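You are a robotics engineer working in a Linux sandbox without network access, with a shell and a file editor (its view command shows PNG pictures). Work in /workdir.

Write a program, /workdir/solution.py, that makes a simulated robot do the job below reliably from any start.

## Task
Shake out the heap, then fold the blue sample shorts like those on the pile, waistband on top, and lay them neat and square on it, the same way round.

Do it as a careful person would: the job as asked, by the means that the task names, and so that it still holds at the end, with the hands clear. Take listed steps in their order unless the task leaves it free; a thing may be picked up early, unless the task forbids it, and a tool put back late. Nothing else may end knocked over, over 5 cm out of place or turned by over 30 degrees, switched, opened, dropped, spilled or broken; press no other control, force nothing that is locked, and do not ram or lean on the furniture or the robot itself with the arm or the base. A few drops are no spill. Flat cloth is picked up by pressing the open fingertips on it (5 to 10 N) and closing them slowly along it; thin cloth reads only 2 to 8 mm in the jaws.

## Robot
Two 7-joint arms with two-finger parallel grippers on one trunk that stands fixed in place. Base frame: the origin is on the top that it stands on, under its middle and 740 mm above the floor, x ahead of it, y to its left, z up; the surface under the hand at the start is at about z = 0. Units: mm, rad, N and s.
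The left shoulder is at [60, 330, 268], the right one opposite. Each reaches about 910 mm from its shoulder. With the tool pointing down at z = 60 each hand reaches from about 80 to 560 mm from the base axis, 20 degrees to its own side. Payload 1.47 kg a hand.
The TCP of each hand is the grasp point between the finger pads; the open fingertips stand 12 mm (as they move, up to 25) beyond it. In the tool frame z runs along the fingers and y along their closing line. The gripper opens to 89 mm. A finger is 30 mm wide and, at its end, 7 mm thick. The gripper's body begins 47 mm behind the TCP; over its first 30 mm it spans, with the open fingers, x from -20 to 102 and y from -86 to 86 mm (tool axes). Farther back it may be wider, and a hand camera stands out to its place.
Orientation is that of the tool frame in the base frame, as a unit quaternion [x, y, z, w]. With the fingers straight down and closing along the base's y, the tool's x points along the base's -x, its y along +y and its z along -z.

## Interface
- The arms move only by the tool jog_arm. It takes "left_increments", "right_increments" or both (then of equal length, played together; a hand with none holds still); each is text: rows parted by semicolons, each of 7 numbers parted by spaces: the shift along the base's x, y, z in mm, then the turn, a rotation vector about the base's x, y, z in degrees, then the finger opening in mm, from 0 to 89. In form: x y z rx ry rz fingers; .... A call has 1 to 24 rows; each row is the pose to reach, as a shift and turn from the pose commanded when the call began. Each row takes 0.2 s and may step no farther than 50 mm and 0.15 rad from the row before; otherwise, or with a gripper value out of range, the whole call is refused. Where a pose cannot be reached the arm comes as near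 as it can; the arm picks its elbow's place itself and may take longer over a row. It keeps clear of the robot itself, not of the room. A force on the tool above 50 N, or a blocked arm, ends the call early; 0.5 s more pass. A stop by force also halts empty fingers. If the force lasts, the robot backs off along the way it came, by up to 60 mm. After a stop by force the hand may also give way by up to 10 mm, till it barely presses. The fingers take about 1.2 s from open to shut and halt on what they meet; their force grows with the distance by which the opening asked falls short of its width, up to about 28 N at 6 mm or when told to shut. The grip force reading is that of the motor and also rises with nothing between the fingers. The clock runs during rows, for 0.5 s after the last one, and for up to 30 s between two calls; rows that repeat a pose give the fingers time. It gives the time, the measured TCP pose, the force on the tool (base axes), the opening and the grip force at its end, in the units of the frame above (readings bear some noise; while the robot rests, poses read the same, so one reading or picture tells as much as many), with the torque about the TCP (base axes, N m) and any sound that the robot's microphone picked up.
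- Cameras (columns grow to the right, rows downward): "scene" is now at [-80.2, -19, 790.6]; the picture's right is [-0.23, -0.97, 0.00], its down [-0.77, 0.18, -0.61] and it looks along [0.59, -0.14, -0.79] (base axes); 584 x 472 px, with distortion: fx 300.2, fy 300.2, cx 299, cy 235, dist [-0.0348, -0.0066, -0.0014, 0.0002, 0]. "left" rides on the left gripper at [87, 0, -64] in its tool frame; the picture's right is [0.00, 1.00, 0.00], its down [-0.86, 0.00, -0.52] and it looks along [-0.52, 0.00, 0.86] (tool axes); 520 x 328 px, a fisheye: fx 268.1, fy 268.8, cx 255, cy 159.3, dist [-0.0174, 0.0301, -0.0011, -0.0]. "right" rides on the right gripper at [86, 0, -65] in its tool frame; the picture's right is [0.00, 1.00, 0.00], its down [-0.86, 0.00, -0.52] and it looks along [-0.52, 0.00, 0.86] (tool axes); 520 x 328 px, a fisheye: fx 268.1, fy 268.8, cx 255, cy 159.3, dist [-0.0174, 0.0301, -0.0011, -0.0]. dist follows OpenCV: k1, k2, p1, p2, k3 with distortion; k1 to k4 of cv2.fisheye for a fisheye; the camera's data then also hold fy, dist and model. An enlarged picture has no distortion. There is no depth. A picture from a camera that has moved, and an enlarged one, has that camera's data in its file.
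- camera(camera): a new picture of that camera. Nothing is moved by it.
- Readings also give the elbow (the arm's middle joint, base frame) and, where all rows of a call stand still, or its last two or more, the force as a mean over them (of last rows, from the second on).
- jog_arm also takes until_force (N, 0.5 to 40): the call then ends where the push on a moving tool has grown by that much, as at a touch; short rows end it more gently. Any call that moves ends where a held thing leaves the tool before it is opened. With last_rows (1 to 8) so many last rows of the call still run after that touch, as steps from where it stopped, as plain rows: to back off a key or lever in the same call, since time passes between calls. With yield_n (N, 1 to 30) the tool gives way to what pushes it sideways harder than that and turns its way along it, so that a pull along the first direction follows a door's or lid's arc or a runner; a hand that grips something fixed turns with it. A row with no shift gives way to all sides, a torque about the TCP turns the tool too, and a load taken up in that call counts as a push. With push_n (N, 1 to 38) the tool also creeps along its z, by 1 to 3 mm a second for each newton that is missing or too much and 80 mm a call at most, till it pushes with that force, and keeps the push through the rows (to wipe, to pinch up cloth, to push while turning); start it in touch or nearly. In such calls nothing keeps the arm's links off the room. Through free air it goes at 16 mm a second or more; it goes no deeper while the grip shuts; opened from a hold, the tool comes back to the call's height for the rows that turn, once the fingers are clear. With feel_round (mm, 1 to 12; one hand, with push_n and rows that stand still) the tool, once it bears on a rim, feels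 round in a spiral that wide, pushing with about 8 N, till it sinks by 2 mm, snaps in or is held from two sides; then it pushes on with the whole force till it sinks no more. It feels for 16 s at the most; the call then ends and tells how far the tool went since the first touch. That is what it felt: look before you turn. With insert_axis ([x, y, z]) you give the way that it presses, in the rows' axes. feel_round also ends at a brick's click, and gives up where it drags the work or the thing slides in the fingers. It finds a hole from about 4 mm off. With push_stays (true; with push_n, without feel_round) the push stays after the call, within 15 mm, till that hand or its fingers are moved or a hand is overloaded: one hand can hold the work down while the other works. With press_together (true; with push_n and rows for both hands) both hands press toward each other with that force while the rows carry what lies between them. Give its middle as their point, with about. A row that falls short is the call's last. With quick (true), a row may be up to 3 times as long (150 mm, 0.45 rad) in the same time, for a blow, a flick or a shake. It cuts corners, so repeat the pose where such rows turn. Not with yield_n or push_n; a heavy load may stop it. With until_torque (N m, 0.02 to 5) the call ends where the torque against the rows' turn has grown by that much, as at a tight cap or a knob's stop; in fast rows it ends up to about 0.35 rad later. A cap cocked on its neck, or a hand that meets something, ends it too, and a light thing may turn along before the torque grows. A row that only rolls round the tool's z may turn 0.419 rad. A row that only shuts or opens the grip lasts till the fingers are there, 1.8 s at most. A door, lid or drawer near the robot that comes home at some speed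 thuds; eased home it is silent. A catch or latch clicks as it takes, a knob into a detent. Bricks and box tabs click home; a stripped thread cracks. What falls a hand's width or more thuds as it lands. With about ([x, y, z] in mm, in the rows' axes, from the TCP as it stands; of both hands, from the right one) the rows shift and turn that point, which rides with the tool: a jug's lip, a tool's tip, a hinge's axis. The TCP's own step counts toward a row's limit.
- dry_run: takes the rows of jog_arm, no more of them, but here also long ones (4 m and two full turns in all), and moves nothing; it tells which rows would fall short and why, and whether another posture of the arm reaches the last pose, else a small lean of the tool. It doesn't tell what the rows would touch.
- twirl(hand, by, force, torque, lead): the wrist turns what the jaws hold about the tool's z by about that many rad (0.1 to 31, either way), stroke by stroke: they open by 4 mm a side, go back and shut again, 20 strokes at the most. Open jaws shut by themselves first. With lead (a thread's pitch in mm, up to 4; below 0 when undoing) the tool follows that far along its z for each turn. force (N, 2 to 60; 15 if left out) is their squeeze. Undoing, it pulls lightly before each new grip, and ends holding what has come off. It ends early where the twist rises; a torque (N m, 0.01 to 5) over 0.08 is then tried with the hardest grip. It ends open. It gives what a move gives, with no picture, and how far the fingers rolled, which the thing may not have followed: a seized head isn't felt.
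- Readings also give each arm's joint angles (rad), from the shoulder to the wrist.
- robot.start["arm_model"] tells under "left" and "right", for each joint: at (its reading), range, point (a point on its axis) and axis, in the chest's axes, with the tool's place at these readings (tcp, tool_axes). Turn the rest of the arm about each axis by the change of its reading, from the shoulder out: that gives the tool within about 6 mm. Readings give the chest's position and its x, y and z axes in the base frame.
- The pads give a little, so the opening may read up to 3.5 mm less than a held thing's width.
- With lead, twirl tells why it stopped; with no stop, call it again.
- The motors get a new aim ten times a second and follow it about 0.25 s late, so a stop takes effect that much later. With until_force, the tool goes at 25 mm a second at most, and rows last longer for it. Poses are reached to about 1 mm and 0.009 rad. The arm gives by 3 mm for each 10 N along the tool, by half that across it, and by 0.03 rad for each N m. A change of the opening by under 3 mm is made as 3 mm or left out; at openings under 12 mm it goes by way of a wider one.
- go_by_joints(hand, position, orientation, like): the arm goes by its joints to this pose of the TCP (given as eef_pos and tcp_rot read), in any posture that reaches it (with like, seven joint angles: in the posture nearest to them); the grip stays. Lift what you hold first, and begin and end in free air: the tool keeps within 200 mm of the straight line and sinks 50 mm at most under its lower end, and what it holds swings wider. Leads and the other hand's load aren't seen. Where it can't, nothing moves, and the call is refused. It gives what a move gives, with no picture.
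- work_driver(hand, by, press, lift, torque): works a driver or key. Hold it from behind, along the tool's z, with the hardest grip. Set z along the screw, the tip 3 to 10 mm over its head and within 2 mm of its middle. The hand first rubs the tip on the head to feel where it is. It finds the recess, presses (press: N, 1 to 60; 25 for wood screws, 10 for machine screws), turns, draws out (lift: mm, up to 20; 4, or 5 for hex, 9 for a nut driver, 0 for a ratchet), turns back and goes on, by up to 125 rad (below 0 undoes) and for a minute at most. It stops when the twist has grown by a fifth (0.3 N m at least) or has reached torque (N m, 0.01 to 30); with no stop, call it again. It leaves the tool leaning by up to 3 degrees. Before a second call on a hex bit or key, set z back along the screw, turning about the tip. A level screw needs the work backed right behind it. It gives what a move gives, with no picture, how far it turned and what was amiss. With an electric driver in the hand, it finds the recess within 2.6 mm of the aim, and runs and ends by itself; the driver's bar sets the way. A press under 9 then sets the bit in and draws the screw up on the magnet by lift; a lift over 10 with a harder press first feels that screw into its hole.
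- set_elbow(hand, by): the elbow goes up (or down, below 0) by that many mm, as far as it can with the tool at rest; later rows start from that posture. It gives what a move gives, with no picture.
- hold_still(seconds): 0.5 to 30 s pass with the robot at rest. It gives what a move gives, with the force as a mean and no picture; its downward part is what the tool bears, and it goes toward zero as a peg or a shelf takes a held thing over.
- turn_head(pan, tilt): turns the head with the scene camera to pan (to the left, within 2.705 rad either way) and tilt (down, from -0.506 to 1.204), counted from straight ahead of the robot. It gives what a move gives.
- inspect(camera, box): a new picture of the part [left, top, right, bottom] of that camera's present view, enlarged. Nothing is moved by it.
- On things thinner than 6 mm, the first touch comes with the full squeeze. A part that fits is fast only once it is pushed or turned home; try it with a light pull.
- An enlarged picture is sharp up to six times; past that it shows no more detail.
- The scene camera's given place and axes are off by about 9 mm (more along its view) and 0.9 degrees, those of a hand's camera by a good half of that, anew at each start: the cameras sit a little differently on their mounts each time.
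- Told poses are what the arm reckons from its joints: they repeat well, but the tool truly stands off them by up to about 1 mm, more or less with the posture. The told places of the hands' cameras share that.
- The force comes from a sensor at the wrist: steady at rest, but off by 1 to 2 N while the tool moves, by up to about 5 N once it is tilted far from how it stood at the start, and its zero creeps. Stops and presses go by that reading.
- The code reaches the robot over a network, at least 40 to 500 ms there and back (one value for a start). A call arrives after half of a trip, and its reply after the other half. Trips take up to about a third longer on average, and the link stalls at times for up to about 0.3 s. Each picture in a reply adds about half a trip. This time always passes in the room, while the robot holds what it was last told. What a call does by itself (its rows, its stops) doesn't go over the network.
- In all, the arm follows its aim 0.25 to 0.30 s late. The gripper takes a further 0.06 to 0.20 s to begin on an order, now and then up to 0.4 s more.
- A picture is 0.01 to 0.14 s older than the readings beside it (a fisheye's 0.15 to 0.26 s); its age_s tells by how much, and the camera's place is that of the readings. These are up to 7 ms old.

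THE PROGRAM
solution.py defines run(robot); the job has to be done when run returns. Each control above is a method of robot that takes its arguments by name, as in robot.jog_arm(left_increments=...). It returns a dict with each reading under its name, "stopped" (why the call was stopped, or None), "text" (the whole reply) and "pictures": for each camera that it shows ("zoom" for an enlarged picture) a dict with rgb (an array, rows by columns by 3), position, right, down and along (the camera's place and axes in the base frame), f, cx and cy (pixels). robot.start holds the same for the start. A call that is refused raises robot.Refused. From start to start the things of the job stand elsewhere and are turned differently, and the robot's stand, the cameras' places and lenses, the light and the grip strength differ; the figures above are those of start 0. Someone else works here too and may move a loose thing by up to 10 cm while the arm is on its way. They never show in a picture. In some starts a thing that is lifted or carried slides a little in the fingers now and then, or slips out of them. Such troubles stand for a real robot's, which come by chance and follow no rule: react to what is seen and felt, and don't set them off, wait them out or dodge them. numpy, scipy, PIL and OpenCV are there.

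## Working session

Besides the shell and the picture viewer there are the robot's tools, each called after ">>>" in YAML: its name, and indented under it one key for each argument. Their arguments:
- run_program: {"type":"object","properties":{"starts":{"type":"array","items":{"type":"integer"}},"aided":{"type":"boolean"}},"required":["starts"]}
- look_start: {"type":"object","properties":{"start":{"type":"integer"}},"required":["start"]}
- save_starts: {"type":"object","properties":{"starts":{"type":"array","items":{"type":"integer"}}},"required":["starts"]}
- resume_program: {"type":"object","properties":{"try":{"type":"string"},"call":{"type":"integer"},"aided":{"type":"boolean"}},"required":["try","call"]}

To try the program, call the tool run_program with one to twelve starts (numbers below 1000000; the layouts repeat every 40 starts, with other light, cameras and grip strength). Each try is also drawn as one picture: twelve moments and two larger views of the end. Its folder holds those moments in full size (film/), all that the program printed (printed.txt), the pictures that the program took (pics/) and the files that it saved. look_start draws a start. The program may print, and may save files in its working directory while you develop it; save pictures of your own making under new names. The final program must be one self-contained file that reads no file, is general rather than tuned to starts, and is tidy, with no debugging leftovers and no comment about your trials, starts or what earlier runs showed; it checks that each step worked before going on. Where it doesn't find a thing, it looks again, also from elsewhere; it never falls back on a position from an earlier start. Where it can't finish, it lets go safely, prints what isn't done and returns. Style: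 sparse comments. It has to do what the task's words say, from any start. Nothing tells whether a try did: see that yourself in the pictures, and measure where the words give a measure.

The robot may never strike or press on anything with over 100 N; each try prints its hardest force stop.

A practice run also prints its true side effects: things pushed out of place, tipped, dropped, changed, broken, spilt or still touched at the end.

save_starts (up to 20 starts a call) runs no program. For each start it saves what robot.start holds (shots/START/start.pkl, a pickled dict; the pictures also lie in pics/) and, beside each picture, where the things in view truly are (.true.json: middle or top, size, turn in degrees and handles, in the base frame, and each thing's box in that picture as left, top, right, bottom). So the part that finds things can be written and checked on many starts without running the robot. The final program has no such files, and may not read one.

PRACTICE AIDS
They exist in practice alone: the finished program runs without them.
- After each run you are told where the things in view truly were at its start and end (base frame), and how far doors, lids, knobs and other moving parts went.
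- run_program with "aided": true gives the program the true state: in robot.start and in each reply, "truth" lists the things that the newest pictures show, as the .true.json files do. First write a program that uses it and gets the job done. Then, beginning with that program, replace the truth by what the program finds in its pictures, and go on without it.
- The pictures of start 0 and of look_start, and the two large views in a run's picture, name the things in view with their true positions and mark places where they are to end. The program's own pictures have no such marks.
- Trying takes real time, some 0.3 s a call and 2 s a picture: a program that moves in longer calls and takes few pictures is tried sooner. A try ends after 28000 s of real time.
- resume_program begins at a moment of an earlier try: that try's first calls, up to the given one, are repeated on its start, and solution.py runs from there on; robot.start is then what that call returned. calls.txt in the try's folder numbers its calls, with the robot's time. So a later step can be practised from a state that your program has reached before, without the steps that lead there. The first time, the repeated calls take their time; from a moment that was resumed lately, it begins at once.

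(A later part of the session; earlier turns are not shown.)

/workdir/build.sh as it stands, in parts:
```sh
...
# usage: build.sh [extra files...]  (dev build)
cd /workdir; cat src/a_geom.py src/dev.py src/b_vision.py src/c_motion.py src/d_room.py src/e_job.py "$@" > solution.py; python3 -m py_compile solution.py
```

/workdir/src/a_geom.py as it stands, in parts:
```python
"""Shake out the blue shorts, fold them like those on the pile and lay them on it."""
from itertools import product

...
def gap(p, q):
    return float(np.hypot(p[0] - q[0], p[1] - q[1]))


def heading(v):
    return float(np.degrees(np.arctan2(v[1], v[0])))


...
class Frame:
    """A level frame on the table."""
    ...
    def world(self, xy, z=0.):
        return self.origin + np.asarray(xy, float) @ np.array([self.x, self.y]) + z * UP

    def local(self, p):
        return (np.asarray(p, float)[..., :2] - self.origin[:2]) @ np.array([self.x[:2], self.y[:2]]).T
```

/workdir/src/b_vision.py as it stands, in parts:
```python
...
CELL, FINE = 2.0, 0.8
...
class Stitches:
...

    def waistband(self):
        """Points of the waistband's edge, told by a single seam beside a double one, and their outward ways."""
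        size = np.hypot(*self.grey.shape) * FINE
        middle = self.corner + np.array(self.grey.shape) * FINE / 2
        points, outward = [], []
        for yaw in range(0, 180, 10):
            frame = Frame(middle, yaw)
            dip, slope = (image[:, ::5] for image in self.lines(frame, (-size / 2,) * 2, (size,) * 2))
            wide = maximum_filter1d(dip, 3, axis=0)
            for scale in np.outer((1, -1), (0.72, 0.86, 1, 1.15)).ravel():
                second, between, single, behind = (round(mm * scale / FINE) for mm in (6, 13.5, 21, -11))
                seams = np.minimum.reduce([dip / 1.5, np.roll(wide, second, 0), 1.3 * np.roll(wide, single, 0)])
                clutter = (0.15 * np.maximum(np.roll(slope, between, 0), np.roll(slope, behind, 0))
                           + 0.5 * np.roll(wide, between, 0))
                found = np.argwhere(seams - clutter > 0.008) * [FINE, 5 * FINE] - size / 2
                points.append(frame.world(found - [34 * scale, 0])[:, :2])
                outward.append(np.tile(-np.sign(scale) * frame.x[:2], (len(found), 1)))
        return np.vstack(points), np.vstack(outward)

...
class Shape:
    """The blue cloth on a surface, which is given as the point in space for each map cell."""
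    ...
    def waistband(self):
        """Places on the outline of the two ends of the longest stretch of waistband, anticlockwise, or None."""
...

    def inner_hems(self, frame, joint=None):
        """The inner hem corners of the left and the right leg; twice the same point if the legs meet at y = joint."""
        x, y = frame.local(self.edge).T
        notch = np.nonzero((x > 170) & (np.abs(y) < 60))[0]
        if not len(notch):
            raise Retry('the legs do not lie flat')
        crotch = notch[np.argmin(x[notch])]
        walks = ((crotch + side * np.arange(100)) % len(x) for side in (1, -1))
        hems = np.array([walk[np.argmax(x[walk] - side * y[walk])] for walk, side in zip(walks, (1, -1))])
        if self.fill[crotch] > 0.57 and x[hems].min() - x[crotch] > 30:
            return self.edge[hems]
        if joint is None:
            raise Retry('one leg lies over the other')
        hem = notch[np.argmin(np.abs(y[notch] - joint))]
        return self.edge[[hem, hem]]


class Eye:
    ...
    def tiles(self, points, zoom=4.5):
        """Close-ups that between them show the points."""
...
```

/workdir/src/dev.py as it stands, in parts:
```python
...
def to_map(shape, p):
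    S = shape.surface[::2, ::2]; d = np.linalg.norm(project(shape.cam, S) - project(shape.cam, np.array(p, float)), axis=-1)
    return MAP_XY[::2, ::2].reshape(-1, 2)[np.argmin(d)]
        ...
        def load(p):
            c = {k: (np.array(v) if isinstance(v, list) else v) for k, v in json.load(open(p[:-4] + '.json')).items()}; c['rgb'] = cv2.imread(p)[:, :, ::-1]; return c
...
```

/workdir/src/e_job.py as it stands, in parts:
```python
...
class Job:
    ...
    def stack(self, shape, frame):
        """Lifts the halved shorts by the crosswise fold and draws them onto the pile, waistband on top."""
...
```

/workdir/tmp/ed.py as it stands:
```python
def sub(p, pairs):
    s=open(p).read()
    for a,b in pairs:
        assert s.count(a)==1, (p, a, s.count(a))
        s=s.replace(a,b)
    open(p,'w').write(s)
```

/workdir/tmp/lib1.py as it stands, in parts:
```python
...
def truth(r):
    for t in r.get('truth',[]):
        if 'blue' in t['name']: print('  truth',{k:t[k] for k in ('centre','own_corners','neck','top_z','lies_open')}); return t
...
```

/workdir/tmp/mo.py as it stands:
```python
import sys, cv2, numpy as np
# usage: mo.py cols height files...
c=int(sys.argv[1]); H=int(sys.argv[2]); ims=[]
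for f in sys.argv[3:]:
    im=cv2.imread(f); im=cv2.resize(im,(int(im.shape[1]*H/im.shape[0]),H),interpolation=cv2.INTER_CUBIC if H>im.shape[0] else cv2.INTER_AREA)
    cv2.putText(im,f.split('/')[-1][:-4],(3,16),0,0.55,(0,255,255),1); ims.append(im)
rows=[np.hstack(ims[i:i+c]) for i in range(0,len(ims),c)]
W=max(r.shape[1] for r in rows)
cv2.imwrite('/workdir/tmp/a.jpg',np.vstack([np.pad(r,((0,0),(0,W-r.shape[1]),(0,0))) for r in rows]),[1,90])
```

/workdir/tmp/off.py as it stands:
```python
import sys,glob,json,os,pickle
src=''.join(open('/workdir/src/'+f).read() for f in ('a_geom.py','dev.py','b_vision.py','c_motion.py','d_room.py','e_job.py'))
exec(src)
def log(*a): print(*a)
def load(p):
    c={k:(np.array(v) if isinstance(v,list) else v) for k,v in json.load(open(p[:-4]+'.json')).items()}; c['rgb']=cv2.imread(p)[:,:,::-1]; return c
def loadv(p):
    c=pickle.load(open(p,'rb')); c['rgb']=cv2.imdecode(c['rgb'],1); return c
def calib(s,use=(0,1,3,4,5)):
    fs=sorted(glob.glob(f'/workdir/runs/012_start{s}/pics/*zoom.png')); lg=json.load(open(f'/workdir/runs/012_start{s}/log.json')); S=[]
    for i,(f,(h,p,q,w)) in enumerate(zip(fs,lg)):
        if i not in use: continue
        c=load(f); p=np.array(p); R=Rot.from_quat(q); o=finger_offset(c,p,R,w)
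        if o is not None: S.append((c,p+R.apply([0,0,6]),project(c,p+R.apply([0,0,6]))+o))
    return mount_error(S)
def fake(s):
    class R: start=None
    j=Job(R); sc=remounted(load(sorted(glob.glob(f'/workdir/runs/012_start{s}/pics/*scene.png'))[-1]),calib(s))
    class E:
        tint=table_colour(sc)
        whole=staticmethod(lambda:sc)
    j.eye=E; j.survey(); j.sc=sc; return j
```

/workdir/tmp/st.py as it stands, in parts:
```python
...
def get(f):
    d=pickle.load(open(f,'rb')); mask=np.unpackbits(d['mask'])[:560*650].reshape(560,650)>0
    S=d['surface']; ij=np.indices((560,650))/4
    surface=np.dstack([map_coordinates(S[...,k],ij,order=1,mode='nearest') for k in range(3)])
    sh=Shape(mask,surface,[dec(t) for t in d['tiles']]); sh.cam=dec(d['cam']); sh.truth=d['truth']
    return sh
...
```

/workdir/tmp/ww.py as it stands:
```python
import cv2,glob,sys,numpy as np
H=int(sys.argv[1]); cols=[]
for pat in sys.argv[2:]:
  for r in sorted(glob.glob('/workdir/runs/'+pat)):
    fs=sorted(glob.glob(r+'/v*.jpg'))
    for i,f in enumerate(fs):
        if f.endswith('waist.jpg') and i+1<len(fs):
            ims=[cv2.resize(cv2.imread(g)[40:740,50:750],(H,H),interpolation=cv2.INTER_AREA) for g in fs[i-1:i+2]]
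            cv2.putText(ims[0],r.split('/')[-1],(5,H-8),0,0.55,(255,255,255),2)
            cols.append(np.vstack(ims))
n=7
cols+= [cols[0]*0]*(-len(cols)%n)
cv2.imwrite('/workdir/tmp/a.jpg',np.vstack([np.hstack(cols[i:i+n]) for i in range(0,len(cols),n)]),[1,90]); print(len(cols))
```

>>> resume_program:
  try: "030_start0"
  call: 56
  aided: true

```text
start 0: the program crashed; ended at 174 s after 28 calls; force stops 1, the hardest at 50 N; side effects: sample pile is still touched; sample is still touched; picture: runs/031_start0/film.png
truly, at the start (base frame, mm): blue sample shorts middle [486.0, -188.0, 32.0], its own corners (two of the hem, then the upper outer ends) [[429.0, -188.0, 1.0], [538.0, -258.0, 2.0], [548.0, -199.0, 2.0], [459.0, -96.0, 1.0]], the middle of its top edge [565.0, -115.0, 4.0], 23% lying open; folded shorts middle [239.0, 113.0, 30.0], turned 153.0 degrees; folded shorts middle [242.0, 105.0, 14.0], turned 151.0 degrees; sample board middle [241.0, 107.0, 3.0], turned 152.0 degrees; graded nest leaflet middle [541.0, -827.0, 120.0], turned 135.0 degrees
truly, at the end (base frame, mm): blue sample shorts middle [414.0, -184.0, 12.0], its own corners (two of the hem, then the upper outer ends) [[382.0, -463.0, 51.0], [226.0, 15.0, 54.0], [530.0, -5.0, 10.0], [605.0, -272.0, 11.0]], the middle of its top edge [585.0, -131.0, 5.0], 67% lying open; folded shorts middle [241.0, 105.0, 14.0], turned 150.0 degrees; folded shorts middle [237.0, 114.0, 29.0], turned 153.0 degrees; sample board middle [241.0, 107.0, 3.0], turned 152.0 degrees; graded nest leaflet middle [541.0, -827.0, 120.0], turned 135.0 degrees
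Traceback (most recent call last):
  File "solution.py", line 1387, in run
    trial('fast140', (400, 420), [(290, 350), (190, 250), (100, 150), (40, 80), (10, 55)], 145)
    ~~~~~^^^^^^^^^^^^^^^^^^^^^^^^^^^^^^^^^^^^^^^^^^^^^^^^^^^^^^^^^^^^^^^^^^^^^^^^^^^^^^^^^^^^^^
  File "solution.py", line 1376, in trial
    arms.across(place, [level(x, span, z) for x, z in way], step=step)
    ~~~~~~~~~~~^^^^^^^^^^^^^^^^^^^^^^^^^^^^^^^^^^^^^^^^^^^^^^^^^^^^^^^
  File "solution.py", line 799, in across
    return self.carry(routes, **options)
           ~~~~~~~~~~^^^^^^^^^^^^^^^^^^^
  File "solution.py", line 850, in carry
    raise Retry('the hands did not get where they should')
<run_path>.Retry: the hands did not get where they should
```

```bash
cd /workdir; grep TRIAL runs/031_start0/log.txt; tail -8 runs/031_start0/log.txt | cut -c1-150; python3 tmp/mo.py 4 330 runs/031_start0/v0*.jpg
```

```text
TRIAL fast100 dur 2.0 W [[311, 140], [303, -140]] [11. 13.] neck [327.   3.] open 0.67
TRIAL slow28 dur 4.9 W [[308, 145], [303, -140]] [11. 11.] neck [326.   7.] open 0.68
TRIAL mid47 dur 3.3 W [[307, 139], [284, -139]] [6. 8.] neck [326.   6.] open 0.68
TRIAL drag dur 4.0 W [[313, 143], [305, -142]] [13. 11.] neck [329.   2.] open 0.69
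r t166.9 [ 639. -366.  520.] err [1. 1. 0.] face -37 [22. -1.] F [-1.  1. -1.] w 2.7 g 11.9 q 0.1 0.2 -0.1 1.0 0.0 1.5 0.6 el-217 610s
l t168.6 [586. 121. 470.] err [-1. -1.  1.] face -94 [11. -5.] F [ 0. -0. -1.] w 3.5 g 28.1 q -0.3 0.4 1.1 1.0 -0.4 1.7 -1.1 el-708 616s
r t168.6 [ 734. -334.  470.] err [-1. -1.  1.] face -37 [30. -0.] F [-0.  1. -1.] w 2.7 g 12.2 q 0.1 0.4 -0.2 1.0 0.1 1.2 0.6 el-255 616s
l t171.3 [586. 121. 420.] err [ 0.  1. -1.] face -94 [ 4. -1.] F [ 1. -0. -1.] w 3.5 g 27.3 q -0.3 0.5 1.0 1.1 -0.4 1.7 -1.0 el-721 626s
r t171.3 [ 734. -334.  420.] err [-0.  0. -1.] face -37 [24. -0.] F [-0.  1. -1.] w 2.7 g 12.5 q 0.1 0.4 -0.2 1.1 0.1 1.2 0.6 el-263 626s
l t173.5 [215.   1.  55.] err [9. 1. 7.] face -94 [0. 0.] F [ 0.  0. -0.] w 3.5 g 27.9 q -0.4 -0.4 1.6 2.6 0.6 0.7 -1.0 el-485 636s
r t173.5 [ 364. -455.   55.] err [5. 2. 6.] face -37 [0. 0.] F [ 0.  0. -0.] w 2.7 g 12.0 q -0.0 -0.1 -0.4 2.7 -0.1 0.5 0.3 el-131 636s
    ['stopped in row 6 (left hand): the force on the tool passed its limit at 50 N (the readings are from after the stop); the commanded pose is now t
```

View /workdir/tmp/a.jpg

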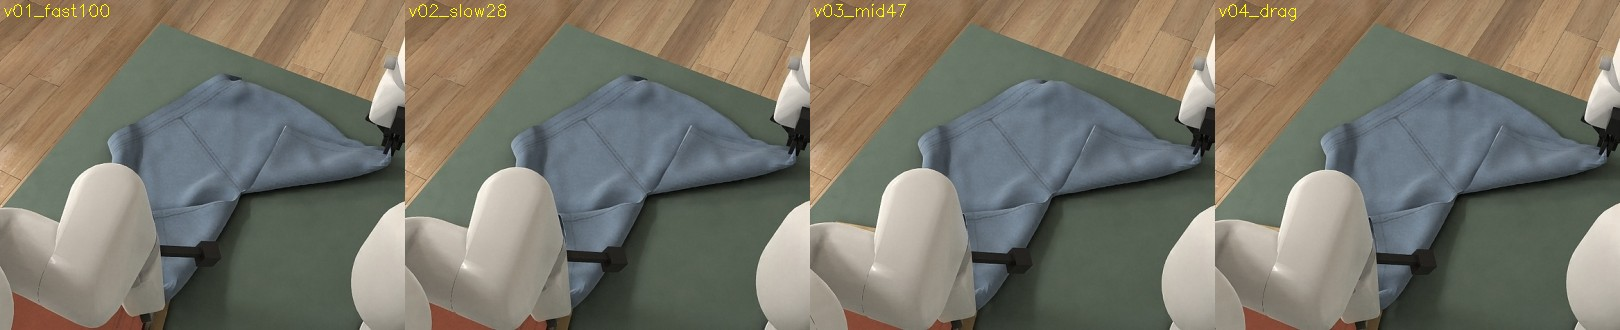

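```bash
cd /workdir; python3 - <<'E'
exec(open('tmp/ed.py').read())
s=open('src/b_vision.py').read()
i=s.index('    def waistband(self):\n        """Places on'); j=s.index("    def inner_hems(self")
s=s[:i]+'''    def waistband(self, least=215):
        """The two corners, anticlockwise, between which the outline is the waistband, or None."""
        count, best = len(self.edge), (0, None)
        for first, last in permutations(self.corners, 2):
            stretch = (first + np.arange((last - first) % count)) % count
            length, banded = gap(self.edge[first], self.edge[last]), self.band[stretch].mean()
            if least < length < 335 and len(stretch) * CELL < 1.25 * length and banded > 0.3:
                score = len(stretch) * (banded - 0.2) + 200 * (0.86 - self.fill[first] - self.fill[last])
                best = max(best, (score, [first, last]), key=lambda found: found[0])
        return best[1] and self.edge[best[1]]

'''+s[j:]
open('src/b_vision.py','w').write(s)
sub('src/a_geom.py',[("import product","import permutations, product")])
E
./build.sh; cat tmp/st.py | head -20; cat > tmp/t2.py <<'E'
exec(open('/workdir/tmp/st.py').read().split("if __name__")[0])
import os
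cache='/workdir/tmp/shapes.pkl'
S=pickle.load(open(cache,'rb')) if os.path.exists(cache) else {}
for f in sorted(glob.glob('/workdir/runs/02[59]_*/v*.pkl')+glob.glob('/workdir/runs/03*/v*.pkl')):
    if f not in S and (f.endswith('lie.pkl') or f.endswith('open.pkl')):
        sh=get(f)
        if sh.share<0.36: S[f]=None; continue
        S[f]=dict(edge=sh.edge,fill=sh.fill,band=sh.band,corners=sh.corners,inward=sh.inward,share=sh.share,W=np.array([to_map(sh,p) for p in sh.truth['own_corners']]))
pickle.dump(S,open(cache,'wb'))
tp=0
for f,d in S.items():
    if d is None: continue
    sh=Shape.__new__(Shape); sh.__dict__.update(d); e=sh.waistband(); W=d['W'][2:]
    free=gap(*W)>215 and np.linalg.norm(sh.edge[:,None]-W,axis=-1).min(0).max()<25
    name=f[14:-4]
    if e is not None:
        err=min(np.linalg.norm(e-W,axis=1).max(),np.linalg.norm(e[::-1]-W,axis=1).max())
        if err<40: tp+=1
        else: print('FP',name,'%.2f'%d['share'],round(gap(*e)),round(err))
    elif free: print('miss',name,'%.2f'%d['share'],round(gap(*W)),d['band'].sum())
print(tp,len(S))
E
time python3 tmp/t2.py
```

```text
exec(open('/workdir/tmp/off.py').read())
dec=lambda c:{**c,'rgb':cv2.imdecode(c['rgb'],1)}
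def get(f):
    d=pickle.load(open(f,'rb')); mask=np.unpackbits(d['mask'])[:560*650].reshape(560,650)>0
    S=d['surface']; ij=np.indices((560,650))/4
    surface=np.dstack([map_coordinates(S[...,k],ij,order=1,mode='nearest') for k in range(3)])
    sh=Shape(mask,surface,[dec(t) for t in d['tiles']]); sh.cam=dec(d['cam']); sh.truth=d['truth']
    return sh
if __name__=='__main__':
    for f in sorted(glob.glob('/workdir/runs/'+sys.argv[1])):
        sh=get(f); e=sh.waistband(); tr=sh.truth
        W=np.array([to_map(sh,p) for p in tr['own_corners'][2:]])
        onout=np.linalg.norm(sh.edge[:,None]-W,axis=-1).min(0)
        print(f[14:],'%.2f'%sh.share,'W gap %d'%gap(*W),'off outline',onout,'|', e and ('len %d'%gap(*sh.edge[e]), np.linalg.norm(sh.edge[e][:,None]-W,axis=-1).min(1)))
miss 025_start4/v05_lie 0.52 297 38
FP 025_start8/v13_open 0.83 274 41
FP 029_start11/v03_lie 0.67 232 74
FP 029_start11/v05_lie 0.85 225 61
miss 029_start11/v09_lie 0.59 264 18
miss 029_start11/v11_lie 0.44 243 67
miss 029_start12/v05_lie 0.55 254 40
miss 029_start22/v10_open 0.85 290 15
miss 029_start27/v13_lie 0.74 284 0
FP 029_start29/v05_open 0.83 265 41
FP 029_start29/v06_open 0.83 271 42
FP 029_start3/v11_lie 0.70 231 70
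FP 029_start32/v05_lie 0.47 335 66
miss 029_start32/v07_lie 0.61 245 91
miss 029_start35/v07_lie 0.47 217 22
FP 029_start35/v10_lie 0.42 301 143
FP 029_start35/v12_lie 0.54 298 106
FP 029_start4/v07_lie 0.87 226 45
miss 029_start4/v13_lie 0.82 218 28
miss 029_start5/v05_open 0.94 295 28
miss 029_start5/v06_open 0.94 293 29
FP 029_start8/v12_lie 0.70 319 224
FP 030_start1/v07_lie 0.55 259 130
miss 030_start1/v11_open 0.99 292 0
miss 030_start11/v03_lie 0.49 258 33
FP 030_start22/v09_lie 0.38 249 64
FP 030_start27/v07_lie 0.72 238 44
miss 030_start3/v09_lie 0.61 295 0
miss 030_start32/v05_lie 0.39 236 2
miss 030_start35/v07_lie 0.59 253 28
FP 030_start35/v09_lie 0.67 246 62
FP 030_start35/v10_lie 0.64 241 61
miss 030_start4/v05_lie 0.45 218 39
FP 030_start8/v03_lie 0.41 276 125
FP 030_start8/v04_lie 0.41 270 127
FP 030_start8/v05_lie 0.41 272 128
FP 030_start8/v06_lie 0.41 274 127
40 205
real	1m12.567s
user	1m18.777s
sys	0m3.202s
```

```bash
cd /workdir; cat > tmp/t3.py <<'E'
exec(open('/workdir/tmp/st.py').read().split("if __name__")[0])
ims=[]
for n in sys.argv[1:]:
    sh=get('/workdir/runs/'+n+'.pkl'); st=sh.stitches
    W=np.array([to_map(sh,p) for p in sh.truth['own_corners']])[2:]
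    fr=Frame(W.mean(0),heading(W[1]-W[0])); 
    if fr.local(sh.cells.mean(0))[1]<0: fr=Frame(W.mean(0),fr.yaw+180)
    g=np.stack(np.meshgrid(np.arange(170,-170,-.6),np.arange(-30,110,.6)),-1); P=(fr.world(g)[...,:2]-st.corner)/FINE
    im=cv2.remap(st.grey,P[...,1].astype(np.float32),P[...,0].astype(np.float32),1)
    im=cv2.cvtColor(np.clip(128+im*700,0,255).astype(np.uint8),8)
    for q in fr.local(sh.waist)[::2]: cv2.circle(im,(int((170-q[0])/.6),int((q[1]+30)/.6)),0,(0,255,0))
    cv2.putText(im,n+' %d,%d'%tuple(W.mean(0))+' f%d'%sh.tiles[0]['f'],(3,15),0,0.5,(0,255,255)); ims.append(im)
ims+=[ims[0]*0]*(-len(ims)%3)
cv2.imwrite('/workdir/tmp/a.jpg',np.vstack([np.hstack(ims[i:i+3]) for i in range(0,len(ims),3)]),[1,92])
E
python3 tmp/t3.py 030_start1/v11_open $(cd runs; ls 030_start8/*open.pkl 030_start11/*open.pkl 030_start27/*open.pkl | sed 's/.pkl//') 030_start3/v09_lie 029_start27/v13_lie
```

```text
(no output)
```

View /workdir/tmp/a.jpg

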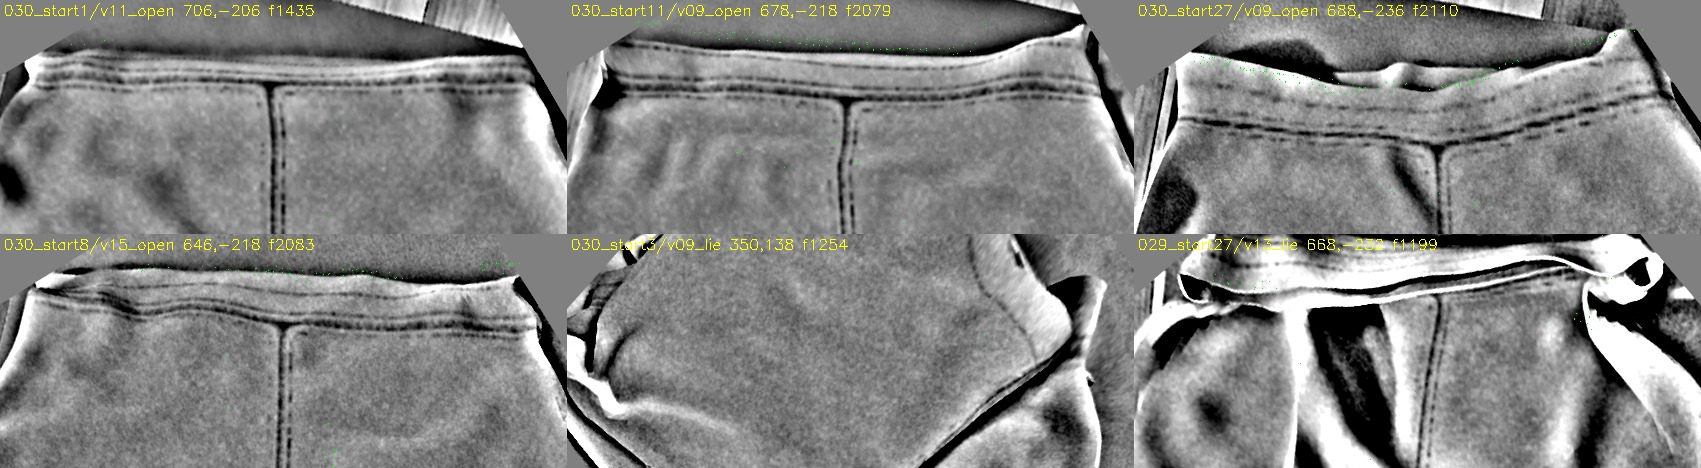

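```bash
cd /workdir; for s in 1 8 11 27; do grep truth runs/030_start$s/log.txt | tail -1; done; python3 tmp/ww.py 300 '030_*' >/dev/null 2>&1; python3 - <<'E'
import pickle,cv2,glob,numpy as np
ims=[]
for s in (1,8,11,27):
    f=sorted(glob.glob(f'/workdir/runs/030_start{s}/v*_open.jpg'))[-1]
    ims.append(cv2.resize(cv2.imread(f)[20:720,100:800],(430,430),interpolation=cv2.INTER_AREA))
top=np.hstack(ims); ims=[]
for s in (1,8,11,27):
    f=sorted(glob.glob(f'/workdir/runs/030_start{s}/v*_hang.jpg'))[-1]
    ims.append(cv2.resize(cv2.imread(f)[40:360,185:615],(430,320),interpolation=cv2.INTER_AREA))
cv2.imwrite('/workdir/tmp/a.jpg',np.vstack([top,np.hstack(ims)]),[1,90])
E
```

```text
   truth open 0.92 top 26.0 corners [[321, -197, 2], [522, 189, 14], [788, -79, 1], [628, -332, 10]] neck [711.0, -211.0, 2.0]
   truth open 0.9 top 24.0 corners [[215, -219, 13], [485, 167, 10], [731, -93, 1], [561, -341, 16]] neck [655.0, -227.0, 2.0]
   truth open 0.92 top 24.0 corners [[231, -220, 10], [503, 191, 0], [755, -92, 7], [596, -342, 14]] neck [680.0, -221.0, 2.0]
   truth open 0.91 top 35.0 corners [[494, 167, 13], [255, -215, 23], [607, -353, 9], [759, -118, 15]] neck [683.0, -237.0, 2.0]
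```

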